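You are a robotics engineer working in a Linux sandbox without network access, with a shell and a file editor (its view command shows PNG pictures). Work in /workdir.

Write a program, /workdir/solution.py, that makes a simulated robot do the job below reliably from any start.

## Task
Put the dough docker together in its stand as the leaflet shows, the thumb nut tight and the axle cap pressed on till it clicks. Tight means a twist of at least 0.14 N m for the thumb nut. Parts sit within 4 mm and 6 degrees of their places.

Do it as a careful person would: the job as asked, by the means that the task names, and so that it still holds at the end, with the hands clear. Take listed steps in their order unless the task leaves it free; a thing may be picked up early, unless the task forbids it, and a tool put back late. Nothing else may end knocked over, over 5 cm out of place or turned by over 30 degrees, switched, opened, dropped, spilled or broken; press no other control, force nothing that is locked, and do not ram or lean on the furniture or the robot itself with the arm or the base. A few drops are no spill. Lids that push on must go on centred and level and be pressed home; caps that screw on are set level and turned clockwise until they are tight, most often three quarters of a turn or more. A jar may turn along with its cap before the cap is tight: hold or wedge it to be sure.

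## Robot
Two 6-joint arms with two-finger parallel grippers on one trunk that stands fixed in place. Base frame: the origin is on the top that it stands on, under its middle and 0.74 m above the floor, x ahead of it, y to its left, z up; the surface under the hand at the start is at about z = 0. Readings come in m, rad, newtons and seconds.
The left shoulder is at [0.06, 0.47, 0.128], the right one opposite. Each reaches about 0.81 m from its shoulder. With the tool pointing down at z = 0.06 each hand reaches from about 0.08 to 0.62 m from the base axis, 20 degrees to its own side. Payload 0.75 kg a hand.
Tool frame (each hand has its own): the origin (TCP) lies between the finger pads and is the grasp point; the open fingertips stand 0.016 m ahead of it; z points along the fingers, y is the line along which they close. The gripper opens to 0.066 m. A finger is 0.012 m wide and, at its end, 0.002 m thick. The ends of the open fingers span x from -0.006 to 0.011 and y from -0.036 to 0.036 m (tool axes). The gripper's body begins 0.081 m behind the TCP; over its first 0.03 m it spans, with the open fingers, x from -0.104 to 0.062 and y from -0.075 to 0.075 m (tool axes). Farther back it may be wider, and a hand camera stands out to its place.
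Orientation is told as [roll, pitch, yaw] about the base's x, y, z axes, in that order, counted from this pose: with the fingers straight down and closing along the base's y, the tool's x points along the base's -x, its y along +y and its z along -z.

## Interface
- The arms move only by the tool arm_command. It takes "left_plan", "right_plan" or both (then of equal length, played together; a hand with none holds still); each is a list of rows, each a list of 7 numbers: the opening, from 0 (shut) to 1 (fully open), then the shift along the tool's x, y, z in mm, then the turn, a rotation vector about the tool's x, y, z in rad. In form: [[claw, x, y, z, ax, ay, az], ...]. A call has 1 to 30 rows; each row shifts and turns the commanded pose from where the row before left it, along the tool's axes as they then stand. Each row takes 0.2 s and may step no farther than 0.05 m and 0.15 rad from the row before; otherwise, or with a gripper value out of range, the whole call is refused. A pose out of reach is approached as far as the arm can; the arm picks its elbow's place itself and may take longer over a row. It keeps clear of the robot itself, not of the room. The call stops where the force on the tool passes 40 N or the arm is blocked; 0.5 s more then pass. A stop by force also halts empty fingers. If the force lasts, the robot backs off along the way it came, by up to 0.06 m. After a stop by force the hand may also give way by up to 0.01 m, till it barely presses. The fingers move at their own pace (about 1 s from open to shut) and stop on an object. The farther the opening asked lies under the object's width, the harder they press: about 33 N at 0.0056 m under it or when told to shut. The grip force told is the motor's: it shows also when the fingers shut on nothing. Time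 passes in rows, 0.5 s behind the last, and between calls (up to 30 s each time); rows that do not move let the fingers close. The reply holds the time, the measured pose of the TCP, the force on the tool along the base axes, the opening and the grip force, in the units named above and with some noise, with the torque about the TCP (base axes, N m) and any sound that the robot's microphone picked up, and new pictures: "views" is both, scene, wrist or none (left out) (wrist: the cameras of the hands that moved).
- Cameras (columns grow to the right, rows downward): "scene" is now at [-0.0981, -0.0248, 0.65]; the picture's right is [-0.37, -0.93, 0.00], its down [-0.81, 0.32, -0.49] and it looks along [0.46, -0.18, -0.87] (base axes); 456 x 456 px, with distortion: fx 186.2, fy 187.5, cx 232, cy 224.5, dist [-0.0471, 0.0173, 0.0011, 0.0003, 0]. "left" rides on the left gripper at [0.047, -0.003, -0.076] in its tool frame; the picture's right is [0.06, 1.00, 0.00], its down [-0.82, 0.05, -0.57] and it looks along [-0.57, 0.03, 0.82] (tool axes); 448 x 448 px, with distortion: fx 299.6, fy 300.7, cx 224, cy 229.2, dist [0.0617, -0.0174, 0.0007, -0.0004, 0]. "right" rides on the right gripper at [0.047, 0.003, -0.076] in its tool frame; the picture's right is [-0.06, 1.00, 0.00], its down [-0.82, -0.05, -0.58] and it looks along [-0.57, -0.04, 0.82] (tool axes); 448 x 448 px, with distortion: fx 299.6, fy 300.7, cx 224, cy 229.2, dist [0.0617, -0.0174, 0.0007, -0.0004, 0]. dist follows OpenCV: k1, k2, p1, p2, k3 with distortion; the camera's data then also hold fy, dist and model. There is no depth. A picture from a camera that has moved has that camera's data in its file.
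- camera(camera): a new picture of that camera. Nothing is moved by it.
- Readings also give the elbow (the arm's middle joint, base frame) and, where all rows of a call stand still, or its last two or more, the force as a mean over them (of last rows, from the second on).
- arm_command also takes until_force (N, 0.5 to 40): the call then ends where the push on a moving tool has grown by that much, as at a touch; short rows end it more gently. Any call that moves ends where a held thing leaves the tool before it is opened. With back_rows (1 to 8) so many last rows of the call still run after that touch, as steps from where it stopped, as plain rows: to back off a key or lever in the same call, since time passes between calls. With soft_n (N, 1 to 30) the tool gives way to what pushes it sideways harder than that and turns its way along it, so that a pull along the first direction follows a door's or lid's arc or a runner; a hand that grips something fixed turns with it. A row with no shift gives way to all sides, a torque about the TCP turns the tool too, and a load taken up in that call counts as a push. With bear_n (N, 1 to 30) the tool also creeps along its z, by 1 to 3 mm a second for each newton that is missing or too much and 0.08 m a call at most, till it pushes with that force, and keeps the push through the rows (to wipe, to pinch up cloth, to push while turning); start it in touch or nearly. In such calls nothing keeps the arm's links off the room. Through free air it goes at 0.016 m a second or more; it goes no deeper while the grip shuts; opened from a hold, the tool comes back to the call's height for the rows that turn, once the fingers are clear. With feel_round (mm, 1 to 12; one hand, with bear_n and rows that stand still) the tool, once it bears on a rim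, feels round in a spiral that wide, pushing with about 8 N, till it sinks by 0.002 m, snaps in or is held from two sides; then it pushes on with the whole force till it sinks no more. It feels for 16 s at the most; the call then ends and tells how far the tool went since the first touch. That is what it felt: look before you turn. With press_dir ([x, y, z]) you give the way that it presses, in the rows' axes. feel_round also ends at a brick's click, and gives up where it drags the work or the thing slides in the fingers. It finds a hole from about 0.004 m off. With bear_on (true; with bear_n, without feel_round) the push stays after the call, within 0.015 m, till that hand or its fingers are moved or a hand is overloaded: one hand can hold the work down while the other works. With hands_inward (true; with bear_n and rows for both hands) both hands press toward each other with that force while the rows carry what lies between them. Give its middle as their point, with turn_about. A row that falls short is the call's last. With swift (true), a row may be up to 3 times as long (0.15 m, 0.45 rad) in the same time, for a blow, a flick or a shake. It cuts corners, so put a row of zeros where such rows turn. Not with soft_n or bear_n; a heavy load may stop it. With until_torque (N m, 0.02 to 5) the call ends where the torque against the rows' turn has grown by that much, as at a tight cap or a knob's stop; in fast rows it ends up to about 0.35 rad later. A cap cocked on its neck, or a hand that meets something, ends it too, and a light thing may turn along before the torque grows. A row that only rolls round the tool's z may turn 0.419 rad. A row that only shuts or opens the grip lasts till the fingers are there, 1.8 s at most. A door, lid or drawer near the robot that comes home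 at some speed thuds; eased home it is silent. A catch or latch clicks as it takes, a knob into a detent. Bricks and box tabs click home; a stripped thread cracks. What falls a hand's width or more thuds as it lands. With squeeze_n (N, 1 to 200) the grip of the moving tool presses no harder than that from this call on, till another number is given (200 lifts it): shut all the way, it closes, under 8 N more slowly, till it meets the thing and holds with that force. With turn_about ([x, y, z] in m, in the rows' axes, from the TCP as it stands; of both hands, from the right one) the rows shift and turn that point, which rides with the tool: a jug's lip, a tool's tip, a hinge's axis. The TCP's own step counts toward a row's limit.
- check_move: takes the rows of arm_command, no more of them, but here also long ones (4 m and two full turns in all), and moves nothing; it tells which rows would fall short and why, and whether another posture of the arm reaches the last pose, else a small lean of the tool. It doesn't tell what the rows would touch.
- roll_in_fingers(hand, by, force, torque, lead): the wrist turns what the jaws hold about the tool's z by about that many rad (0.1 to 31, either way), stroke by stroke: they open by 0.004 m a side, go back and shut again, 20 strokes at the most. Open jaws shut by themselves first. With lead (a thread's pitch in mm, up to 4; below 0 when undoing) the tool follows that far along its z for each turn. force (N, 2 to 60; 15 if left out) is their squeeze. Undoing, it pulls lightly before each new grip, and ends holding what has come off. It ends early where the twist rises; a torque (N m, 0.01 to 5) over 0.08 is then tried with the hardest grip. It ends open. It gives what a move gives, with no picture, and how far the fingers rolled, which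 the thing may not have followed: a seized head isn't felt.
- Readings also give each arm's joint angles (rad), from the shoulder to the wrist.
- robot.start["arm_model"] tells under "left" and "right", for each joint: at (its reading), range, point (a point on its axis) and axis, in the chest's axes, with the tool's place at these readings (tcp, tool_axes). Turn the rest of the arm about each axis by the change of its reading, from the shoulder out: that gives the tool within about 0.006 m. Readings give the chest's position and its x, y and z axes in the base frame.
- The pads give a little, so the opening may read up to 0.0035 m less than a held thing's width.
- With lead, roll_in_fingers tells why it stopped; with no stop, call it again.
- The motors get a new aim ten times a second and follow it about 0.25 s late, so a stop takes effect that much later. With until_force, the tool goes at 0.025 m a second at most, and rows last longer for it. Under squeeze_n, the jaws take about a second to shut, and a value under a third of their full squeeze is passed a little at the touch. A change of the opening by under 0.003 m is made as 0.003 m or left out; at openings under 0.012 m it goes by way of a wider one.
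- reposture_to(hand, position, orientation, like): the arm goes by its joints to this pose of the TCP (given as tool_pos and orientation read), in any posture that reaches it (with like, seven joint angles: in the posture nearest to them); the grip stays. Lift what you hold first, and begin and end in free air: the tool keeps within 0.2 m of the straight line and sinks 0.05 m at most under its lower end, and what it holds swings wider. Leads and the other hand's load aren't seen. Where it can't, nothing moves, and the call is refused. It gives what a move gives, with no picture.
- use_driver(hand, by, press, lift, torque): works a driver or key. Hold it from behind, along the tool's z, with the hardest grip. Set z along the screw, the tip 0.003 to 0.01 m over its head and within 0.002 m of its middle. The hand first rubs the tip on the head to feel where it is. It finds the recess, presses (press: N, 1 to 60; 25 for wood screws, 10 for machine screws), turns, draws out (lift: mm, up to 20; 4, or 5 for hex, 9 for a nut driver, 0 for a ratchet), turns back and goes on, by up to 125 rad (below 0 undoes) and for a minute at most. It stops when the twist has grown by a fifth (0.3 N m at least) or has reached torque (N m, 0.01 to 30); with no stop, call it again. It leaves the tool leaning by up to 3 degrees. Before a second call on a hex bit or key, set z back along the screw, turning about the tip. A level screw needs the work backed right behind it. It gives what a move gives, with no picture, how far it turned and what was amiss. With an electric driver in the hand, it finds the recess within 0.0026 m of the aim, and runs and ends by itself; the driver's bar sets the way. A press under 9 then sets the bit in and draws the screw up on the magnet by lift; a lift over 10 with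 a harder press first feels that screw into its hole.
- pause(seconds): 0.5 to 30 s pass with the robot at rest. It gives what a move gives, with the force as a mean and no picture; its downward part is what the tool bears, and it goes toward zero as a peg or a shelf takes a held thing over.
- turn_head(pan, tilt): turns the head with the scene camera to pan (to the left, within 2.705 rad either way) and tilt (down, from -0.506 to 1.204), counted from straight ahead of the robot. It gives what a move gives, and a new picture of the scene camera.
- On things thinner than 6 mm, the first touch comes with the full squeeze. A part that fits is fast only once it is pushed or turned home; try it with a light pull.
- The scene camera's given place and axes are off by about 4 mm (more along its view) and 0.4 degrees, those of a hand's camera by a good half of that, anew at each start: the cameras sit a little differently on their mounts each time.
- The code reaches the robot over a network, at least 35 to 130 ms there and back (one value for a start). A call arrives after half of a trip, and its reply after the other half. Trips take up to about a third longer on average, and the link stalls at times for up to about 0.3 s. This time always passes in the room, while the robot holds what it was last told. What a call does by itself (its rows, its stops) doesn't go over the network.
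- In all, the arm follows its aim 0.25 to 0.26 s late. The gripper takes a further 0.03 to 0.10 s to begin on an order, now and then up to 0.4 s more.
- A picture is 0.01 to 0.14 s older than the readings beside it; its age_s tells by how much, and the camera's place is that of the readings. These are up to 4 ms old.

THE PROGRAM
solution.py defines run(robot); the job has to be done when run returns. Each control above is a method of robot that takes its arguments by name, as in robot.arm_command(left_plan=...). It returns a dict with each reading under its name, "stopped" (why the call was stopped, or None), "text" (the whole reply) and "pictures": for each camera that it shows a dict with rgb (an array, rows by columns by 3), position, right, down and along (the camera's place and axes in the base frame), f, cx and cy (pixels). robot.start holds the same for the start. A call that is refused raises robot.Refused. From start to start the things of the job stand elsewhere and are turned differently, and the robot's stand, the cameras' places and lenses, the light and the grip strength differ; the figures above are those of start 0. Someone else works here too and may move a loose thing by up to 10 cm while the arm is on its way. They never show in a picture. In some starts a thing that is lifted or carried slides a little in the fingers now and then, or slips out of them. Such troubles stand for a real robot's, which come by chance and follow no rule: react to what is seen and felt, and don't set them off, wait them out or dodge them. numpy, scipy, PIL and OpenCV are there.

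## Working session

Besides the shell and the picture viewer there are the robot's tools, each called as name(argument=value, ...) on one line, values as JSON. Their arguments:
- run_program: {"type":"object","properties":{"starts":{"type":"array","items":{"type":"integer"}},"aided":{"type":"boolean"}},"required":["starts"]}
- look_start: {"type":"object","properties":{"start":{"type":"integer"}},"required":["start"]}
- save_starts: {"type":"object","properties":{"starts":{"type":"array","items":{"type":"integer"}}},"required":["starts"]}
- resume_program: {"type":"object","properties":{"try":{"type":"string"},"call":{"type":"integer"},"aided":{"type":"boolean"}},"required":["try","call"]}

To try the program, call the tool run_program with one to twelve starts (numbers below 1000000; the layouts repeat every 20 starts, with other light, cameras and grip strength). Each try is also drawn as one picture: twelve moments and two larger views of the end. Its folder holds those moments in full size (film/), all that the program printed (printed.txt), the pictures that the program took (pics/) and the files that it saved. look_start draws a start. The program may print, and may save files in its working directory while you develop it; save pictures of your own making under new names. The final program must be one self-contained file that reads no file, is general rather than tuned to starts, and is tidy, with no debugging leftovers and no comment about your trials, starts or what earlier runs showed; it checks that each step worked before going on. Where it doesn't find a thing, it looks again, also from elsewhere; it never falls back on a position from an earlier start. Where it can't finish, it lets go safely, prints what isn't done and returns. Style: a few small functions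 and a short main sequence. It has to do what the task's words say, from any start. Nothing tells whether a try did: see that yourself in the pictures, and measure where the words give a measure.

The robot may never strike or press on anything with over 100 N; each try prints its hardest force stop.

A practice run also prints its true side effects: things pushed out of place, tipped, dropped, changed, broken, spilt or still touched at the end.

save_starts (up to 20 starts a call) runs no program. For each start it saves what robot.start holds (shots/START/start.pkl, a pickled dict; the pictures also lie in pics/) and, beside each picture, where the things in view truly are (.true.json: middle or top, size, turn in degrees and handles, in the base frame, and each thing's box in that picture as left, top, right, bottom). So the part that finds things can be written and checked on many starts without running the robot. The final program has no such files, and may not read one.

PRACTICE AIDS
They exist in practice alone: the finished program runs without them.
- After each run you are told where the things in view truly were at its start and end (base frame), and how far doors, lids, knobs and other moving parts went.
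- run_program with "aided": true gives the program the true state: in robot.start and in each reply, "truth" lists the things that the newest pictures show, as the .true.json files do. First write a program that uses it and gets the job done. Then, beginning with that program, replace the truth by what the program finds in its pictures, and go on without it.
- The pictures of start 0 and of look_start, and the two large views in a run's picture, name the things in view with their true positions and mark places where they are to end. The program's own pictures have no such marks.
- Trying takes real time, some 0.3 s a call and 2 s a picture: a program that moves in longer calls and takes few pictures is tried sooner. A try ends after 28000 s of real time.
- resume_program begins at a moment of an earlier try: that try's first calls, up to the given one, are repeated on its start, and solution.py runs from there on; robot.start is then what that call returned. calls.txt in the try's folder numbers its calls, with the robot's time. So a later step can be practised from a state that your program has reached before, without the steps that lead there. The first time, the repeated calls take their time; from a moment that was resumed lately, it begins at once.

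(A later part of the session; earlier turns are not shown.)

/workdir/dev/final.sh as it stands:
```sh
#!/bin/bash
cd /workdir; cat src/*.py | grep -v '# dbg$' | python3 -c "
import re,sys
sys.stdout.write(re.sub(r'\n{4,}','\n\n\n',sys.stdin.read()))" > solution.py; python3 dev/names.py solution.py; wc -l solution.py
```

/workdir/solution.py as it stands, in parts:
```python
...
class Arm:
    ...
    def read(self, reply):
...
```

```bash
cd /workdir && sed -n 1000,1400p solution.py
```

```text
class Bench:
    """The two arms and what is known of the things in front of them."""

    def __init__(self, robot):
        self.robot = robot
        self.arms = self.left, self.right = Arm(robot, 'left'), Arm(robot, 'right')
        self.board = self.leaflet = self.stand = self.frame = None
        self.loose = []  # kind and pose of each part that lies about
        self.pegs, self.snags = [], []  # places of the board's pegs, and where the fingers have met something
        self.stack = []  # the kinds that are on the axle
        self.last_seen = None  # where a part that is missed was last
        self.lifted_from = None  # the tool's pose where it took the frame
        self.clicks = 0  # how many had been heard before the newest part came to the axle
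        self.round = 0  # counts the failures, so that each new attempt differs

    def other(self, arm):
        return self.right if arm is self.left else self.left

    def by_reach(self, place):
        return sorted(self.arms, key=lambda arm: bool(arm.load) + norm(place - arm.shoulder))

    def on_axle(self, place):
        local = self.frame.inverse() @ place if self.frame else -Z
        return norm(local[:2]) < 0.02 and COLLAR_TOP < local[2] < TIP + 0.025

    def cap_clicked(self):
        return sum(arm.clicks for arm in self.arms) > self.clicks

    def forget(self, pose):
        self.loose, self.last_seen = [part for part in self.loose if part[1] is not pose], pose.p

    def stacked(self):
        return [(kind, self.frame @ Pose(stack_top(self.stack[:i + 1]) * Z)) for i, kind in enumerate(self.stack)]

    def screens(self):
        """Balls round the known things that may hide a part or be taken for one."""
        found = [balls(centre_of(kind, pose), RADIUS[kind] + 0.002) for kind, pose in self.loose + self.stacked()]
        found += [trunk_balls(self.arms)] + ([frame_balls(self.frame)] if self.frame else [])
        if self.stand:
            stand = stand_balls(self.stand)
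            found.append(stand[stand[:, 2] > PLATE_TOP])
        return np.vstack(found) + [0, 0, 0, 0.002]

    def obstacles(self, arm, without=None):
        found = [trunk_balls(self.arms)] + [balls(peg, 0.004) for peg in self.pegs + self.snags]
        found += [part_balls(kind, pose) for kind, pose in self.loose if pose is not without]
        if self.frame and without is not self.frame:
            found += [frame_balls(self.frame)] + [part_balls(*part) for part in self.stacked()]
        if self.other(arm).load:
            found.append(arm_balls(self.other(arm)))
        if self.leaflet:
            found.append(leaflet_balls(self.leaflet))
        if self.stand:
            found.append(stand_balls(self.stand))
        return np.vstack(found)

    def routes(self, arm, end):
        """Lists of postures to pass on the way to another: none, then higher ones, then random ones."""
        yield []
        ends = [(arm.pose(q), q) for q in (arm.q, end)]
        for height in (0.1, 0.16, 0.22, 0.27, 0.31):
            stops = [arm.joints(pose + (height - pose.p[2]) * Z, q) for pose, q in ends if pose.p[2] < height]
            stops = [q for q in stops if q is not None]
            yield stops
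            for share in (0.25, 0.6) * (height > 0.2):
                yield [q + share * (arm.rest() - q) * [0, 1, 1, 0, 0, 0] for q in stops or (arm.q, end)]
        chance = np.random.default_rng(self.round)
        for _ in range(300):
            yield [np.clip(q + chance.normal(size=6) * 0.3 - 0.2 * np.eye(6)[1], JOINT_LOW, JOINT_HIGH) for q in (arm.q, end)]

    def go(self, arm, end):
        """Takes an arm through free air to a posture, on a way that keeps clear."""
        things = np.vstack([self.obstacles(arm), arm_balls(self.other(arm))])

        def room(q):
            return clearance(arm, q, things, arm.gap, bool(arm.load))

        ends = [(arm.pose(q).p, room(q) - 0.003) for q in (arm.q, end)]
        for stops in self.routes(arm, end):
            legs = list(zip([arm.q] + stops, stops + [end]))
            if all(room(q) > min(0.022, *(own + 0.2 * max(norm(arm.pose(q).p - place) - 0.02, 0) for place, own in ends))
                   for a, b in legs for q in arm.arc(a, b, 0.5)):
                return arm.follow([q for a, b in legs for q in arm.arc(a, b) + [b]][:-1])
        raise Failed(f'there is no free way for the {arm.name} arm')

    def park(self, arm):
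        if norm(arm.q - arm.rest()) > 0.1:
            self.go(arm, arm.rest())

    def travel(self, arm, goal):
        """Takes a hand to a pose; the other makes way unless it holds something."""
        end = arm.joints(goal)
        if end is None:
            raise Failed(f'the {arm.name} arm cannot reach that far')
        if not self.other(arm).load:
            self.park(self.other(arm))
        self.go(arm, end)

    def look_at(self, arm, target, height, lean, spin, sway, screens=np.zeros((0, 4))):
        """A picture of a point, or None if the hand cannot get there or one of some balls would hide the point."""
        R = arm.downward(target, lean, spin, sway)
        sight, lens = R @ [-0.3, 0, 0.95], R @ arm.mount.p
        goal = Pose(target - lens + sight * (height - target[2] + lens[2]) / sight[2], R)
        q = arm.joints(goal)
        if q is None or in_the_way(screens, target, goal.p + lens) or clearance(arm, q, self.obstacles(arm)) < 0.022:
            return None
        self.travel(arm, goal)
        return arm.look().without(screens)

    def look_round(self, arm, target, height, count=3, first=0, **options):
        """Pictures of a point from several sides."""
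        if arm.claw < 1:
            arm.grip(FULL_GAP)
        views, sides = [], np.roll(SIDES, -first, 0)
        for more, side in product((0, 0.06, 0.12), sides):
            view = len(views) < count and self.look_at(arm, target, height + more, *side, **options)
            views += [view] * bool(view)
        return views

    def find_board(self):
        for pan, tilt in ((-0.1, 1.1), (0.3, 0.9), (-0.5, 0.9), (0.0, 0.7)):
            view = View(self.robot.turn_head(pan=pan, tilt=tilt)['pictures']['scene'])
            self.board = board_in(view)
            if self.board:
                self.leaflet = leaflet_in(view, self.board)
                return
        raise Failed('the board is not to be seen')

    def survey(self):
        """Calibrates the arms and finds the rings, the stand and the frame."""
        for arm in self.arms:
            self.park(arm)
        self.find_board()
        survey, views = Survey(self.arms), []
        blue = self.board @ grid(0.4, 0.02, BOARD_SIZE[0] * X, BOARD_SIZE[1] * Y)
        for arm in self.arms:
            known = False
            for x, y, height, lean, spin, sway in np.roll(SURVEY, self.round, 0):
                target = self.board @ [x, y * arm.side, 0.02]
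                view = self.look_at(arm, target, height + 0.01 * self.round, lean, -spin * arm.side, -sway * arm.side)
                if view and not known:
                    known = find_camera(arm, view)
                    view = View(view.picture, arm)
                if view and known:
                    views.append(view)
                    arm.gains = view.gains = balance([own for own in views if own.arm is arm], blue, BOARD_COLOUR)
                    survey.add(view, self.board)
            if sum(view.arm is arm for view, _, _ in survey.sights) < 6:
                raise Failed(f'the {arm.name} hand does not see the rings')
        survey.adjust(30)
        if survey.spread > 0.3:
            raise Failed('the pictures do not agree')
        for view in views:
            view.camera = view.arm.pose(view.q) @ view.arm.mount
        board = best_fit(views, board_shape, [self.board], [0.004, 0.004, 0, 0, 0, 0.02], 0.024)[0]
        self.board, self.leaflet = board, board @ self.board.inverse() @ self.leaflet
        self.loose = [(kind, with_pins(views, Pose(mark)) if kind == 'wheel' else Pose(mark))
                      for i, (kind, mark) in enumerate(zip(survey.kinds, survey.marks))
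                      if sum(i in marks for _, marks, _ in survey.sights) > 1]
        self.pegs = [np.r_[(pose.p + self.board.R @ shift)[:2], BOARD_TOP + 0.011]
                     for kind, pose in self.loose for shift in [0 * X] + [SPARE_PEG] * (kind == 'disc')]
        views = [view for view in views if norm((view.camera.p - self.board.p)[:2]) < 0.22]
        self.stand, self.frame = stand_in(views, self.board), frame_in(views, self.board)

    def sweep(self, start, height):
        """Pictures of the board and the table round it, from a place outward, each with the point looked at."""
        targets = [self.board @ [x, y, 0] for x in (-0.2, -0.02, 0.16) for y in np.linspace(-0.36, 0.36, 5)]
        for target in [np.r_[start[:2], BOARD_TOP]] + sorted(targets, key=lambda target: norm(target - start)):
            for view in self.look_round(self.by_reach(target)[0], target, height, 1, 2 + self.round):
                yield view, target

    def find(self, name, finder, start, middle=0 * Z):
        """The pose of the stand or the frame, looked for anew."""
        for view, _ in self.sweep(start, 0.27):
            rough = finder([view], self.board)
            pose = rough and finder(self.look_round(view.arm, rough @ middle, 0.25, 4, self.round), self.board)
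            if pose:
                return pose
        raise Failed(f'the {name} is not to be seen')

    def locate(self, kind, near):
        """Looks closely at a place and notes the part that lies there, if any."""
        views = []
        for arm in self.by_reach(near):
            views += self.look_round(arm, near, 0.13, 3 - len(views), self.round, screens=self.screens()) if len(views) < 2 else []
        if len(views) < 2:
            return None
        pose, share = part_in(views, kind, near)
        centre = centre_of(kind, pose)
        known = self.on_axle(centre) or any(norm(centre - centre_of(*part)) < 0.008 for part in self.loose)
        if share < 0.45 or known or behind_leaflet(self.leaflet, centre):
            return None
        self.loose.append((kind, pose))
        return pose

    def search(self, kind):
        """Looks for a part that is not yet known."""
        tried = []
        for view, target in self.sweep(self.board @ [0.12, -0.22, 0] if self.last_seen is None else self.last_seen, 0.2):
            view = view.without(self.screens())
            for spot in spots(view, kind, BOARD_TOP + HEIGHT[kind], target, 0.16)[:6]:
                if not behind_leaflet(self.leaflet, spot) and all(norm(spot - other) > 0.012 for other in tried):
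                    if part_in([view], kind, spot)[1] > max(0.6 - 0.05 * self.round, 0.4):
                        tried.append(spot)
                        if self.locate(kind, spot):
                            return
        raise Failed(f'a {kind} is not to be seen')

    def find_parts(self):
        for kind in ORDER[len(self.stack):]:
            while sum(other == kind for other, _ in self.loose) < ORDER[len(self.stack):].count(kind):
                self.search(kind)


# ---------------------------------------------------------------- seating the frame

def frame_grip(bench, arm):
    """The tool's pose on the handle that leaves most room on the whole way into the stand."""
    things, seat, options = bench.obstacles(arm, bench.frame), bench.stand @ SEAT, []
    for face, roll, lean, flip, distance in product((1, -1), (0.0, 0.17), (0.0, 0.15, 0.3, 0.45), (1, -1), (0.09, 0.105)):
        R = turn((roll - np.pi / 2) * face * Y) @ turn(lean * X) @ turn(np.pi * Y) @ turn(flip * np.pi / 2 * Z)
        grip = Pose(on_handle(distance), R) @ Pose([-0.003, 0, -0.008 - 0.014 * roll])
        poses = [frame @ grip for frame in (bench.frame + 0.13 * Z, seat + 0.06 * Z, seat)] + [seat @ grip @ Pose(-0.03 * Z)]
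        q = arm.joints(bench.frame @ grip)
        path = None if q is None else arm.chain(q, poses, 0.04)
        room = min(clearance(arm, q, things, 0.036) for q in [q] + path) if path else 0
        if room > 0.002:
            options.append((min(room, 0.027) - 0.01 * roll - 0.003 * lean - 0.05 * distance, grip))
    return max(options, key=lambda option: option[0], default=(0, None))[1]


def take_frame(bench):
    """Takes the frame by its handle and lifts it. Gives the arm that holds it."""
    for arm in bench.by_reach(bench.frame @ HANDLE_MIDDLE):
        grip = frame_grip(bench, arm)
        if grip:
            break
    else:
        raise Failed('there is no room to take the frame')
    goal = bench.frame @ grip
    arm.grip(0.037)
    bench.travel(arm, goal @ Pose(-0.07 * Z))
    view = arm.look()
    seen, share, _ = fit([view], upright_frame, bench.frame, [0.001, 0.002, 0.002, 0.01, 0.002, 0.002])
    along = seen @ between(on_handle(HANDLE_START + 0.005), on_handle(HANDLE_END - 0.005), 12)
    red = np.sum(likeness('cap', view.colour(along)) * view.shows(along)) / max(view.shows(along).sum(), 4)
    if share < 0.35 or red < 0.6 or norm(seen @ grip.p - goal.p) > 0.004:
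        raise Failed('the frame is not where it was')
    arm.ease(goal @ Pose(-0.012 * Z), 0 * Z, 0.01 * goal.R[:, 2])
    arm.creep(goal, 0 * Z, arm.way)
    arm.grip(0)
    if abs(arm.gap - 2 * HANDLE_RADIUS + 0.001) > 0.003:
        raise Failed('the fingers have missed the handle')
    arm.load = 'frame', arm.pose().inverse() @ bench.frame
    bench.last_seen, bench.lifted_from, bench.frame = goal.p, arm.pose(), None
    arm.move(arm.pose() + 0.03 * Z, 0.01)
    arm.move(arm.pose() + min(0.1, 0.16 - arm.pose().p[2]) * Z)
    return arm


def side_views(bench, arm):
    """Pictures of the stand from two or three sides."""
    target = bench.stand @ SEAT @ [0, -0.04, 0.06]
    views = [bench.look_at(arm, target, 0.25, lean, 0, sway) for lean, sway in ((0.45, -0.4), (0.4, 0.0), (0.3, 0.4))]
    views = [view for view in views if view]
    return views if len(views) > 1 else bench.look_round(arm, target, 0.27)


def watch_stand(bench, arm):
    """Measures the stand again, or finds it anew if it has been moved. Gives the pictures."""
    for _ in range(2):
        views = side_views(bench, arm)
        stand, share, _ = fit(views, stand_shape, bench.stand, [0.004, 0.004, 0.0005, 0, 0, 0.04], (6, 4, 3, 2, 1.5))
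        bench.stand = stand if share > 0.5 else bench.find('stand', stand_in, bench.stand.p)
        if share > 0.5:
            if bench.other(arm).load:
                bench.park(arm)
            return views
    raise Failed('the stand is not to be seen')


def upright_frame_in(views, guess):
    """The frame near a pose, or None."""
    pose, share, _ = refit(views, upright_frame, guess, [0.002] * 3 + [0.02] * 3, tries=20)
    if share < 0.6:
        pose, share, _ = refit(views, upright_frame, guess, [0.006] * 3 + [0.1] * 3, (12, 8, 5, 3, 2, 1.5), 60)
    return pose if share > 0.55 else None


def lower_frame(bench, arm):
    """Brings the held frame over the stand, has the other hand look at both, and sets it in."""
    for _ in range(4):
        watch_stand(bench, bench.other(arm))
        seat = bench.stand @ SEAT
        arm.move((seat + 0.06 * Z) @ arm.load[1].inverse())
        arm.move((seat + 0.028 * Z) @ arm.load[1].inverse(), 0.008)
        bench.frame = arm.pose() @ arm.load[1]
        frame = upright_frame_in(watch_stand(bench, bench.other(arm)) + [arm.look()], bench.frame)
        if not frame:
            raise Failed('the frame is not to be seen in the hand')
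        seat, held = bench.stand @ SEAT, arm.pose().inverse() @ frame
        arm.load = 'frame', held
        if norm(frame.p - seat.p - 0.028 * Z) < 0.012:
            arm.ease((seat + 0.015 * Z) @ held.inverse(), held.p, -0.008 * Z)
            arm.creep((seat + 0.001 * Z) @ held.inverse(), held.p, arm.way)
            if norm(arm.pose() @ held.p - seat.p) < 0.006:
                bench.frame = seat
                arm.release()
                return arm.move(arm.pose() @ Pose(-0.03 * Z), 0.01)
        arm.move(arm.pose() + 0.04 * Z, 0.01)
    raise Failed('the frame does not go into the stand')


def is_seated(bench, arm):
    """Looks whether the frame is in the stand, and notes how it is there."""
    views = watch_stand(bench, arm)
    bench.frame = upright_frame_in(views, bench.stand @ SEAT)
    if not bench.frame:
        return False
    off = (bench.stand @ SEAT).inverse() @ bench.frame
    return norm(off.p) < 0.004 and abs(off.R[2, 1]) < 0.03 and norm(turn_of(off.R)) < 0.11


def seat_frame(bench):
    bench.stand = bench.stand or bench.find('stand', stand_in, bench.board.p)
    if bench.round and is_seated(bench, bench.left):
        return
    start = bench.board.p if bench.last_seen is None else bench.last_seen
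    bench.frame = bench.frame or bench.find('frame', frame_in, start, HANDLE_MIDDLE / 2 + 0.04 * Z)
    arm = take_frame(bench)
    lower_frame(bench, arm)
    if not is_seated(bench, bench.other(arm)):
        raise Failed('the frame does not sit in the stand')


# ---------------------------------------------------------------- taking parts and setting them down

HOLD = {'disc': (0.003, 0, 0.01), 'spacer': (0.003, 0, 0.01), 'wheel': (0.0002, 0, 0.0065), 'nut': (0.002, 0, 0.0125), 'cap': (0.003, 0, 0.013)}
RING_LEAN = 0.48  # the hand's camera then looks straight down through the hole
FOUR_PINS = 0.053  # the gap is less than this unless each finger bears on two pins of a wheel
LEANS = (0.0, 0.25, RING_LEAN, 0.8)  # a part that is held so can be brought onto the axle, if the arm reaches


def leaning(yaw, lean=0.0):
    """Axes of a tool that points down and toward a heading, its camera uppermost."""
    return turn(yaw * Z) @ turn((np.pi - lean) * Y) @ turn(np.pi * Z)


def fingertips(gap):
    return np.array([[x, side * (gap / 2 + 0.002), z] for x, z in ((-0.002, 0.0168), (0.009, 0.0174)) for side in (1, -1)])


def above_ground(bench, points):
    return np.min(points[:, 2] - BOARD_TOP * on_board(bench.board, points, 0.005))


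def strain(q):
    """How awkward a posture is: near the joints' ends, stretched or with a straight wrist."""
    margins = np.r_[q - JOINT_LOW, JOINT_HIGH - q + [0, 0, 0.25, 0, 0, 0], q[2] - 0.4, abs(q[4]) - 0.2]
    return np.sum(np.clip(0.5 - margins, 0, None) ** 2) + 0.02 * q[3] ** 2


def best_way(bench, arm, options, gap, without=None):
    """Of some lists of poses, each with a cost, the one that the arm goes through best (or None) with its whole cost."""
    things, best = bench.obstacles(arm, without), (np.inf, None)
    for cost, poses in sorted(options, key=lambda option: option[0]):
        q = arm.joints(poses[0]) if cost < best[0] else None
        path = None if q is None else arm.chain(q, poses[1:], 0.03)
        if path is not None and np.all(([q] + path < JOINT_HIGH - 0.04) & ([q] + path > JOINT_LOW + 0.04)):
            room = min(clearance(arm, q, things, gap) for q in [q] + path)
            cost += max(strain(q) for q in [q] + path) + 0.02 * norm(q - arm.q) + 30 * max(0.025 - room, 0) + 200 * max(0.008 - room, 0)
            best = (cost, poses) if room > 0.002 and cost < best[0] else best
    return best


def opening(kind):
    return 0.065 if kind == 'wheel' else 2 * RADIUS[kind] + 0.012


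def on_peg(kind, pose):
    return pose.R[2, 2] > 0.99 and pose.p[2] - HEIGHT[kind] > BOARD_TOP + 0.005


def grasps(bench, arm, kind, pose):
    """The ways to come down on a part and take it by its rim, each with a cost."""
    centre, hold = centre_of(kind, pose), np.array(HOLD[kind])
    axes = pose.R if kind == 'wheel' else swing(Z, pose.R[:, 2]) @ turn(heading(pose.R[:, 2]) * Z)
    yaws = np.arange(0, 2 * np.pi - 0.01, np.pi / (5 if kind == 'wheel' else 10))
    for yaw, lean in product(yaws, LEANS + tuple(np.arange(0.95, 6.1, 0.15))):
        R = axes @ leaning(yaw, lean)
        cost = 0.8 * abs(lean - RING_LEAN * on_peg(kind, pose)) if lean in arm.leans else 3 + abs(wrap(lean))
        for aside in (0, 0.003, -0.003)[:3 if kind == 'cap' else 1]:
            if R[2, 2] < -0.6 and abs(R[2, 1]) < 0.3:
                tool = Pose(centre, R) @ Pose(aside * X - hold)
                tool = tool + max(0.0015 - above_ground(bench, tool @ fingertips(opening(kind))), 0) * Z
                if (tool.inverse() @ centre)[2] < 0.0155:
                    yield cost + 2 * abs(R[2, 1]) + 170 * abs(aside), [tool + 0.05 * Z, tool]


def best_grasp(bench, kind, pose, slant=0 * Z):
```

```bash
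cd /workdir && sed -n 1400,1860p solution.py
```

```text
def best_grasp(bench, kind, pose, slant=0 * Z):
    """The cost, the arm and the way of the best grasp of a part, with the tool turned out of true by a slant."""
    ways, askew = [], Pose(centre_of(kind, pose) + HEIGHT[kind] / 2 * Z)
    for arm in bench.arms:
        options = list(grasps(bench, arm, kind, turned_about(centre_of(kind, pose), slant, pose)))
        if kind == 'cap':  # it is about as tall as wide, so that at need it can be taken askew
            options += [(cost + 7, poses) for cost, poses in grasps(bench, arm, kind, askew)]
        cost, way = best_way(bench, arm, options, opening(kind), pose)
        ways.append((cost + 5 * norm(pose.p - arm.shoulder), arm, way))
    return min(ways, key=lambda option: option[0])


def measure_load(arm, views):
    """Finds how the part lies in the fingers, where it may have slid or tipped. Gives its axis in the tool's axes."""
    kind, held = arm.load
    views, shape = [view.in_hand() for view in views], {'cap': close_cap, 'nut': close_nut}.get(kind) or close_ring(kind)
    spin, centre = 0.05 * (kind == 'wheel'), centre_of(kind, held)
    near = fit(views, shape, held, [0.001, 0.001, 0.0005, 0.015, 0.015, spin], (4, 2, 1.5, 1))
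    guesses = [turned_about(centre, angle * Y, held) for angle in np.linspace(-1.05, 1.05, 15)]
    far = max((refit(views, shape, guess, [0.0015] * 3 + [0.06, 0.06, spin], (8, 4, 2, 1.5, 1), 6) for guess in guesses), key=lambda result: result[1])
    arm.load = kind, (far if far[1] > near[1] + (0.2 if kind == 'spacer' else 0.12) else near)[0]
    return arm.load[1].R[:, 2]


def choose(bench, kind):
    """The pose of a part to take, with the arm and the way. Parts that are off their pegs come first."""
    poses = [pose for other, pose in bench.loose if other == kind]
    poses.sort(key=lambda pose: on_peg(kind, pose) + norm(pose.p - bench.by_reach(pose.p)[0].shoulder))
    for slant, pose in product(sorted(grid(0.3, 0.1), key=norm), poses):
        _, arm, way = best_grasp(bench, kind, pose, slant)
        if way:
            return pose, arm, way
    bench.forget(pose)
    bench.snags = []
    raise Failed(f'there is no room to take the {kind}')


def pick(bench, kind):
    """Takes a part that lies about. Gives the arm that holds it."""
    (pose, arm, way), gap = choose(bench, kind), opening(kind)
    arm.grip(gap)
    bench.travel(arm, way[0])
    view = arm.look()
    bench.forget(pose)
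    seen, share, _ = fit([view], solid(kind), pose, [0.001, 0.001, 0.0005, 0, 0, 0])
    if share + 0.3 * coloured([view], kind, seen) < 0.55 or norm(seen.p - pose.p) > 0.003:
        raise Failed(f'the {kind} is not where it was')
    goal = way[1] + (seen.p - pose.p) * [1, 1, 0]
    hold = goal.inverse() @ centre_of(kind, seen)
    arm.ease(goal + 0.012 * Z, hold, -0.008 * Z)
    arm.creep(goal, hold, arm.way)
    if arm.pose().p[2] > goal.p[2] + 0.0015:
        arm.creep(goal, hold, arm.way)
    if arm.pose().p[2] < goal.p[2] + 0.004:
        arm.grip(0)
    least = FOUR_PINS if kind == 'wheel' and bench.round < 2 else 1.6 * RADIUS[kind]
    most = gap - (0.005 if kind == 'cap' else 0.009)
    if not least < arm.gap < most:
        bench.snags += list(arm.pose() @ fingertips(arm.gap)) * (arm.gap > most)
        raise Failed(f'the fingers have missed the {kind}')
    held = arm.pose().inverse() @ seen
    arm.load = kind, held + -centre_of(kind, held)[1] * Y
    arm.move(arm.pose() + 0.012 * Z, 0.004)
    arm.move(arm.pose() + 0.04 * Z)
    return arm


def free_spots(bench, things):
    """A few places on the board with room round them."""
    def room(spot):
        return np.min(norm((things[:, :3] - spot)[:, :2]) - things[:, 3] + np.maximum(things[:, 2] - 0.06, 0) / 2)

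    found = []
    for spot in sorted(bench.board @ (grid(1, 0.2, 0.08 * X, 0.24 * Y) + 0.04 * X), key=room, reverse=True):
        if not found or room(spot) > 0.04 and min(norm(spot - other) for other in found) > 0.07:
            found.append(spot)
    return found[:5]


def settings(bench, arm, spot):
    """The ways to set the held part down on a spot, on an end or (the cap alone) on its side, each with a cost."""
    kind, held = arm.load
    body = held @ np.vstack([rim(PIN_REACH if kind == 'wheel' else RADIUS[kind], z, 24)[:, :3] for z in (0, -HEIGHT[kind])])
    leans = np.arange(-0.9, 0.7, 0.02)
    tilts = np.arccos(np.clip([leaning(0, lean)[2] @ held.R[:, 2] for lean in leans], -1, 1))
    for rest, yaw in product([0, np.pi] + [np.pi / 2] * (kind == 'cap'), np.arange(12) * np.pi / 6):
        miss = np.abs(tilts - rest)
        tool = Pose(spot, leaning(yaw, leans[np.argmin(miss)])) @ Pose(-centre_of(kind, held))
        tool = tool + (0.0008 - above_ground(bench, tool @ np.vstack([body, fingertips(arm.gap)]))) * Z
        if miss.min() < (0.8 if kind == 'cap' else 0.95):
            yield 3 * miss.min() + 10 * max(miss.min() - 0.3, 0) + np.sin(rest), [tool + 0.04 * Z, tool]


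def put_down(bench, arm):
    """Sets the held part on the board so that it can be taken again as well as may be."""
    (kind, held), least, way = arm.load, np.inf, None
    options = [best_way(bench, arm, [option], arm.gap + 0.012)
               for spot in free_spots(bench, bench.obstacles(arm)) for option in settings(bench, arm, spot)]
    for cost, poses in sorted(options, key=lambda option: option[0])[:40]:
        cost += min(best_grasp(bench, kind, poses[1] @ held)[0], 20) if poses else 0
        least, way = (cost, poses) if cost < least else (least, way)
    if not way:
        raise Failed(f'there is no room to set the {kind} down')
    bench.travel(arm, way[0])
    arm.ease(way[1] + 0.008 * Z, held.p, -0.008 * Z)
    arm.creep(way[1], held.p, arm.way)
    arm.release()
    arm.move(arm.pose() + 0.04 * Z, 0.01)
    bench.last_seen = way[1].p


# ---------------------------------------------------------------- putting parts on the axle

PITCH, THREAD_LENGTH, CAP_DEPTH = 0.00125, 0.008, 0.010
TIGHT, FIRM = 0.28, 0.23  # twists as read, with about 0.05 N m of friction in them
FINGERTIPS = np.array([0.0034, 0, 0.017])


def place_of(kinds):
    """The height on the axle at which the top of the last of some parts belongs."""
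    return TIP + HEIGHT['cap'] - CAP_DEPTH if kinds[-1] == 'cap' else stack_top(kinds)


def note_tip(bench, tip):
    """Notes how the frame leans in its stand."""
    seat = bench.stand @ SEAT
    bench.frame = Pose(tip, swing(Z, unit(tip - seat.p)) @ seat.R) @ Pose(-TIP * Z)


def stations(arm, tool, hider, attempt=0):
    """A pose to come in by, and two on both sides of a tool's pose from which its camera sees past a point of the tool."""
    sight, across = tool.R @ (hider - arm.mount.p), tool.R @ [1, (0, 0.2, -0.2)[attempt], 0]
    shadow, aside = sight * [1, 1, 0] * 0.025 / -sight[2], (0.042 + 0.007 * attempt) * unit(across * [1, 1, 0])
    return [tool + (0.003 * attempt * Z - shadow + shift) for shift in (0.018 * Z - aside, -aside, aside)]


def sight_axle(bench, arm, station, hider, new=None):
    """Finds the axle, which may have a new part on it, from both sides of a pose on the frame. Gives the pictures."""
    tops = [(bench.stack[-1], place_of(bench.stack))] if bench.stack else []
    if new:
        tops += [(new, place_of(bench.stack + [new]) + more) for more in (0, THREAD_LENGTH / 2, THREAD_LENGTH)[:3 if new == 'nut' else 1]]
    for attempt in range(3):
        tool, views = bench.frame @ station, []
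        entry, *sides = stations(arm, tool, hider, attempt)
        if norm(arm.pose().p - tool.p) > 0.06 or norm(turn_of(arm.pose().R.T @ tool.R)) > 0.3 or attempt:
            bench.travel(arm, entry)
        for side in sides:
            arm.move(side, 0.015)
            views.append(arm.look())
        tip, clear = tip_in(views, bench.stand @ SEAT, tops)
        if 'cap' in (new, *bench.stack):
            capped = tip_in(views, bench.stand @ SEAT, [('cap', place_of(ORDER))], False)
            tip, clear = capped if coloured(views, 'cap', Pose(capped[0] + 0.007 * Z)) > 0.5 else (tip, clear)
        if clear > (0.36 if norm(bench.frame @ (TIP * Z) - tip) < 0.002 else 0.47):
            note_tip(bench, tip)
            return views
        if attempt == 1:
            bench.go(arm, arm.rest())
            watch_stand(bench, bench.other(arm))
            bench.frame = bench.stand @ SEAT
    raise Failed('the axle is not to be seen')


def slide_depth(bench, kind):
    """How far the hand takes a part down the axle."""
    room = TIP - stack_top(bench.stack)
    return {'nut': room - THREAD_LENGTH, 'cap': CAP_DEPTH}.get(kind) or min(0.066 + HEIGHT[kind], room - 0.005)


def way_on(bench, arm, kind, held, margin=0.0):
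    """The axes, in those of the frame, with which a part that is held so is best put on; None if the arm cannot do it."""
    options = []
    for yaw in np.arange(10) * np.pi / 5:
        over, down = (bench.frame @ Pose((TIP + HEIGHT[kind] + height) * Z, turn(yaw * Z)) @ held.inverse()
                      for height in (0.012 + margin, -slide_depth(bench, kind)))
        options.append((0, stations(arm, over, held.p) + [over, down]))
    way = best_way(bench, arm, options, opening(kind), bench.frame)[1]
    return way and Pose(R=(bench.frame.inverse() @ way[-1] @ held).R)


def fetch(bench, kind):
    """Finds and takes a part, setting it down and taking it anew till it is held well. Gives the arm and the part's spin."""
    holds = {lean: Pose(HOLD[kind]) @ Pose(R=leaning(0, lean).T) @ Pose(HEIGHT[kind] / 2 * Z) for lean in LEANS}
    for arm in bench.arms:
        arm.leans = [lean for lean, held in holds.items() if way_on(bench, arm, kind, held, 0.006)]
    for _ in range(5):
        bench.find_parts()
        arm = pick(bench, kind)
        axis = arm.load[1].R[:, 2]
        if -0.1 < np.arctan2(axis[0], -axis[2]) < 0.9 and abs(axis[1]) < 0.15:
            measure_load(arm, [arm.look()])
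            spin = way_on(bench, arm, *arm.load)
            if spin:
                return arm, spin
        put_down(bench, arm)
    raise Failed(f'the {kind} cannot be taken in a good way')


def thread(bench, arm, spin):
    """Brings the hole of the held part onto the tip of the axle. Gives the hole's mouth in the tool's axes."""
    def at(height):
        return Pose((TIP + HEIGHT[kind] + height) * Z) @ spin @ arm.load[1].inverse()

    def mouth():
        return arm.load[1] @ (-HEIGHT[kind] * Z)

    def inside():
        return TIP - (bench.frame.inverse() @ arm.pose() @ mouth())[2]

    kind = arm.load[0]
    for _ in range(5):
        axis = measure_load(arm, sight_axle(bench, arm, at(0.012), arm.load[1].p))
        arm.ease(bench.frame @ at(0.002), mouth(), -0.008 * Z)
        for depth in (0.004, 0.009):
            arm.creep(bench.frame @ at(-min(depth, inside() + 0.0065)), mouth(), arm.way)
            tilt = norm(measure_load(arm, [arm.look()]) - axis)
            tipped = tilt > 0.1 + 60 * max(inside() - 0.007, 0)  # an axle that fills the hole blurs the measure
            if tipped:
                break
        if inside() > 0.0045 and not tipped:
            return mouth()
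        arm.move(arm.pose() + 0.014 * Z, 0.005)
        if tipped:
            break
    raise Failed(f'the {kind} does not go onto the axle')


def slide(bench, arm, mouth, height):
    """Takes a part down the axle till its mouth is at a height, or till it sticks."""
    for _ in range(3):
        left = (bench.frame.inverse() @ arm.pose() @ mouth)[2] - height
        if left < 0.002 or not arm.move(arm.pose() + -left * bench.frame.R[:, 2], 0.005, until_force=14)['stopped']:
            break


def rise(bench, arm):
    """Opens the fingers, draws them back and takes them up past the axle's tip."""
    arm.release()
    back = arm.pose() @ Pose(-0.025 * Z)
    up = back + max(TIP + 0.04 - (bench.frame.inverse() @ back.p)[2], 0) * bench.frame.R[:, 2]
    arm.follow(arm.chain(arm.q, [back, up], 0.01) or arm.line(back, 0.01))


def over_axle(bench, arm, height, lean, gap):
    """The best pose for a tool at some height over the axle's tip."""
    tip = bench.frame @ (TIP * Z)
    _, way = best_way(bench, arm, [(0, [Pose(tip + height * Z, leaning(yaw, lean))]) for yaw in np.arange(20) * np.pi / 10], gap)
    if not way:
        raise Failed('there is no room over the axle')
    return way[0]


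def height_off(bench, arm, kind):
    """How far a new part on the axle is above its place, or None if it is not to be seen there."""
    arm.grip(0.05)
    views = sight_axle(bench, arm, bench.frame.inverse() @ over_axle(bench, arm, 0.045, RING_LEAN, 0.05), 0.01 * Z, kind)
    top = place_of(bench.stack + [kind])
    fits = [fit(views, on_top(kind), bench.frame @ Pose((top + more) * Z), [0.001, 0.001, 0.002, 0, 0, 0], (3, 2, 1.5))
            for more in (0, 0.004, 0.008)[:3 if kind in ('nut', 'cap') else 1]]
    pose, share, _ = max(fits, key=lambda result: result[1])
    off = bench.frame.inverse() @ pose.p - top * Z
    under = coloured(views, bench.stack[-1], bench.frame @ Pose(stack_top(bench.stack) * Z)) if bench.stack else 0
    if kind == 'wheel':
        return 0 if coloured(views, kind, pose) > 0.5 > under else None
    return off[2] if share + 0.5 * coloured(views, kind, pose) > (0.88 if kind == 'nut' else 0.7) else None


def nut_grip(bench, arm, height):
    """The tool's pose on the nut, with the fingers closing along the line on which the frame can rock."""
    grip = bench.frame @ Pose((place_of(ORDER[:-1]) + height + 0.0075) * Z)
    return min((grip @ Pose(R=leaning(yaw)) for yaw in (np.pi / 2, -np.pi / 2)), key=lambda goal: abs(arm.inverse(goal)[5] + 1.2))


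def grip_nut(arm, goal):
    for _ in range(2):
        if norm(arm.pose().p - goal.p) > 0.0022:
            arm.ease(goal, 0 * Z, -0.006 * Z)
    if abs(arm.pose().p[2] - goal.p[2]) < 0.004:
        arm.grip(0)
    if abs(arm.gap - 2 * RADIUS['nut'] + 0.0015) > 0.003:
        raise Failed('the fingers have missed the nut')
    arm.slacken()


def take_nut(bench, arm, height):
    """Takes the nut where it is on the axle and sets the frame upright by it."""
    goal = nut_grip(bench, arm, height)
    arm.grip(FULL_GAP)
    bench.travel(arm, goal + 0.045 * Z)
    arm.move(goal + 0.006 * Z, 0.006)
    grip_nut(arm, goal)
    seat = bench.stand @ SEAT
    note_tip(bench, seat @ (seat.inverse() @ bench.frame @ (TIP * Z) * [0, 1, 1]))
    for _ in range(2):
        arm.move(nut_grip(bench, arm, height), 0.003)
    arm.slacken()


def tighten(arm):
    """Turns the held nut on in small steps till it is tight. Tells if it is, or was firm for long where the fingers slip."""
    def twist():
        return -arm.pose().R[:, 2] @ arm.send([np.zeros(6)])[arm.name + '_ft_torque']

    twists = [0]
    while twists[-1] < TIGHT and len(twists) < 32:
        arm.send([[0, 0, 0, 0, 0, 0.02]])
        now = twist()
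        twists.append(np.mean([twist() for _ in range(4)]) if now > 0.18 else now)
    return twists[-1] >= TIGHT or np.sum(np.array(twists) > FIRM) > 3


def screw_nut(bench, arm, height):
    """Turns the nut down in half turns, then tight."""
    take_nut(bench, arm, height)
    snug = height < 0.001
    for _ in range(24):
        start = arm.q[5]
        if snug and tighten(arm):
            return
        step = [0, 0, 0.05 * PITCH * 1000 / (2 * np.pi), 0, 0, 0.05]
        snug = bool(arm.send([step] * int(min(2.9 - arm.q[5], np.pi) / 0.05), until_torque=0.1)['stopped'])
        height = max(height - (arm.q[5] - start) * PITCH / (2 * np.pi), 0)
        if arm.gap < 0.024:
            raise Failed('the nut has slipped from the fingers')
        goal = nut_grip(bench, arm, height)
        arm.grip(0.056)
        arm.follow(arm.arc(arm.q, np.r_[arm.q[:5], arm.inverse(goal)[5] - arm.error[5]], 2))
        grip_nut(arm, goal)
    raise Failed('the nut does not get tight')


def press_home(bench, arm, point, forces):
    """Presses down the axle with a point of the tool, harder each time, till there is a click."""
    for force in forces:
        if not bench.cap_clicked():
            arm.press(point, -force * bench.frame.R[:, 2])


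def press_cap(bench, arm, height):
    """Presses the cap, which stands on the axle, with the tips of the shut fingers."""
    arm.grip(0)
    top = over_axle(bench, arm, HEIGHT['cap'] - CAP_DEPTH + height + 0.03, 0.0, 0.0) + -0.03 * Z
    goal = top @ Pose(-FINGERTIPS)
    bench.travel(arm, goal + 0.03 * Z)
    arm.ease(goal + 0.005 * Z, FINGERTIPS, -0.008 * Z)
    arm.creep(goal + -0.001 * Z, FINGERTIPS, arm.way)
    press_home(bench, arm, FINGERTIPS, (6, 13, 20, 27))
    arm.move(arm.pose() + 0.025 * Z, 0.01)


def put_on(bench, kind):
    """Fetches a part and lets it down the axle. Gives the arm that did so."""
    arm, spin = fetch(bench, kind)
    bench.clicks = sum(arm.clicks for arm in bench.arms)
    mouth = thread(bench, arm, spin)
    arm.load = None
    if kind == 'cap':
        press_home(bench, arm, mouth, (5, 8, 11))
    else:
        slide(bench, arm, mouth, TIP - slide_depth(bench, kind))
    rise(bench, arm)
    return arm


def add_part(bench, kind):
    """Puts the next part on the axle. After a mishap it first looks whether the part is there already."""
    arm = bench.by_reach(bench.frame.p)[0]
    off = height_off(bench, arm, kind) if bench.round else None
    if off is None:
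        arm = put_on(bench, kind)
        off = height_off(bench, arm, kind)
    if off is not None and kind == 'nut':
        screw_nut(bench, arm, off)
        rise(bench, arm)
        off = height_off(bench, arm, kind)
    if off is not None and kind == 'cap' and not bench.cap_clicked():
        press_cap(bench, arm, off)
        off = height_off(bench, arm, kind)
    if off is None or abs(off) > 0.003:
        raise Failed(f'the {kind} is not in its place')
    if kind == 'cap' and not bench.cap_clicked():
        raise Failed('the cap has not clicked')
    bench.stack.append(kind)


def set_upright(bench):
    """Straightens the frame if it leans in its stand."""
    arm, seat = bench.by_reach(bench.frame.p)[0], bench.stand @ SEAT
    for attempt in range(4):
        if attempt or bench.round:
            arm.grip(0.05)
            sight_axle(bench, arm, bench.frame.inverse() @ over_axle(bench, arm, 0.045, RING_LEAN, 0.05), 0.01 * Z)
        if abs(seat.inverse() @ bench.frame @ (TIP * Z))[0] < 0.002 + 0.0005 * attempt:
            return
        take_nut(bench, arm, 0)
        rise(bench, arm)
    raise Failed('the frame leans in its stand')


# ---------------------------------------------------------------- the job

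def free_hand(bench, arm):
    """Sets down what a hand holds and lifts it clear."""
    if arm.load and arm.load[0] == 'frame':
        bench.park(bench.other(arm))
        arm.move(arm.pose() + 0.04 * Z, 0.01)
        arm.move(bench.lifted_from + 0.1 * Z)
        arm.move(bench.lifted_from + 0.002 * Z, 0.01)
        bench.frame = None
    elif arm.load and arm.gap > 0.01:
        arm.move(arm.pose() + 0.02 * Z, 0.01)
        return put_down(bench, arm)
    elif bench.on_axle(arm.pose().p):
        return rise(bench, arm)
    if arm.claw == 0 or arm.pose().p[2] < 0.1:
        bench.last_seen = arm.pose().p
        arm.release()
        arm.move(arm.pose() + 0.04 * Z, 0.01)


def let_go(bench):
    for arm in bench.arms:
        try:
            free_hand(bench, arm)
        except Exception as mishap:
            print(f'Trouble in freeing the {arm.name} hand: {mishap}')


def persist(bench, step, *arguments):
    """Tries a step till it has worked."""
    for bench.round in range(7):
        try:
            return step(bench, *arguments)
        except Exception as mishap:
            print(f'Trouble: {mishap}')
            let_go(bench)
    raise Failed


def run(robot):
    bench = Bench(robot)
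    steps = [('surveying the board', Bench.survey), ('finding the parts', Bench.find_parts), ('seating the frame', seat_frame)]
    steps += [(f'putting on part {i + 1} ({kind})', add_part, kind) for i, kind in enumerate(ORDER)]
    steps += [('setting the frame upright', set_upright)]
    try:
        while steps:
            persist(bench, *steps[0][1:])
            steps.pop(0)
    except Failed:
        print('Not done: ' + ', '.join(step[0] for step in steps))
    for arm in bench.arms:
        try:
            persist(bench, Bench.park, arm)
        except Failed:
            print(f'Not done: taking the {arm.name} arm away')
```

```bash
cd /workdir && sed -i '1i\\' src/f_room.py && dev/final.sh >/dev/null; cp solution.py final_v2.py; grep -n -B3 "^# -------" solution.py | grep -c '^[0-9]*-$'; grep -c "^# -------" solution.py; grep -nE "dbg|traceback|desc\(|open\(|pickle|truth|start [0-9]" solution.py; python3 -c "import ast;ast.parse(open('solution.py').read())"
```

```text
23
12
```

```bash
cd /workdir && grep -n -B3 "^# -------" solution.py | cut -c1-70 | tr '\n' '|' | sed 's/|--|/\n/g'
```

```text
20-    """A step did not work."""|21-|22-|23:# ---------------------------------------------------------------- 
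96-    return Pose(point, turn(rotation)) @ (pose + -point)|97-|98-|99:# ---------------------------------------------------------------- 
281-        return View(self.send([np.zeros(6)], views='wrist')['pictu|282-|283-|284:# ----------------------------------------------------------------
391-    return colour / np.median(seen / seen[:, 1:2], 0) / np.median(|392-|393-|394:# ----------------------------------------------------------------
484-    starts = np.random.default_rng(0).normal(size=(tries, 6)) * np|485-    return max((fit(views, shape, pose, doubt, reaches, start) for|486-|487:# ----------------------------------------------------------------
790-    return pose if share > 0.45 else None|791-|792-|793:# ----------------------------------------------------------------
911-    return board @ seen.inverse() @ best_fit([view], leaflet_shape|912-|913-|914:# ----------------------------------------------------------------
985-    return balls(pose @ np.vstack([rim(size - height, -height, 10)|986-|987-|988:# ----------------------------------------------------------------
1213-                self.search(kind)|1214-|1215-|1216:# ---------------------------------------------------------------
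1334-        raise Failed('the frame does not sit in the stand')|1335-|1336-|1337:# ---------------------------------------------------------------
1509-    bench.last_seen = way[1].p|1510-|1511-|1512:# ---------------------------------------------------------------
1797-    raise Failed('the frame leans in its stand')|1798-|1799-|1800:# ---------------------------------------------------------------|
```

```bash
cd /workdir && sed -i '1i\\' src/d_parts.py && dev/final.sh | tail -1; cp solution.py final_v2.py; sed -n 484,496p solution.py
```

```text
1856 solution.py
    starts = np.random.default_rng(0).normal(size=(tries, 6)) * np.linspace(0, 1, tries)[:, None]
    return max((fit(views, shape, pose, doubt, reaches, start) for start in starts), key=lambda result: result[1])


# ---------------------------------------------------------------- the parts and how to find them

HOLE = 0.0046
RADIUS = {'disc': 0.0179, 'spacer': 0.0107, 'wheel': 0.019, 'nut': 0.0148, 'cap': 0.0088}
HEIGHT = {'disc': 0.010, 'spacer': 0.010, 'wheel': 0.012, 'nut': 0.014, 'cap': 0.017}
PIN_REACH, PEG_SEAT = 0.0285, 0.020


def likeness(kind, colours):
```

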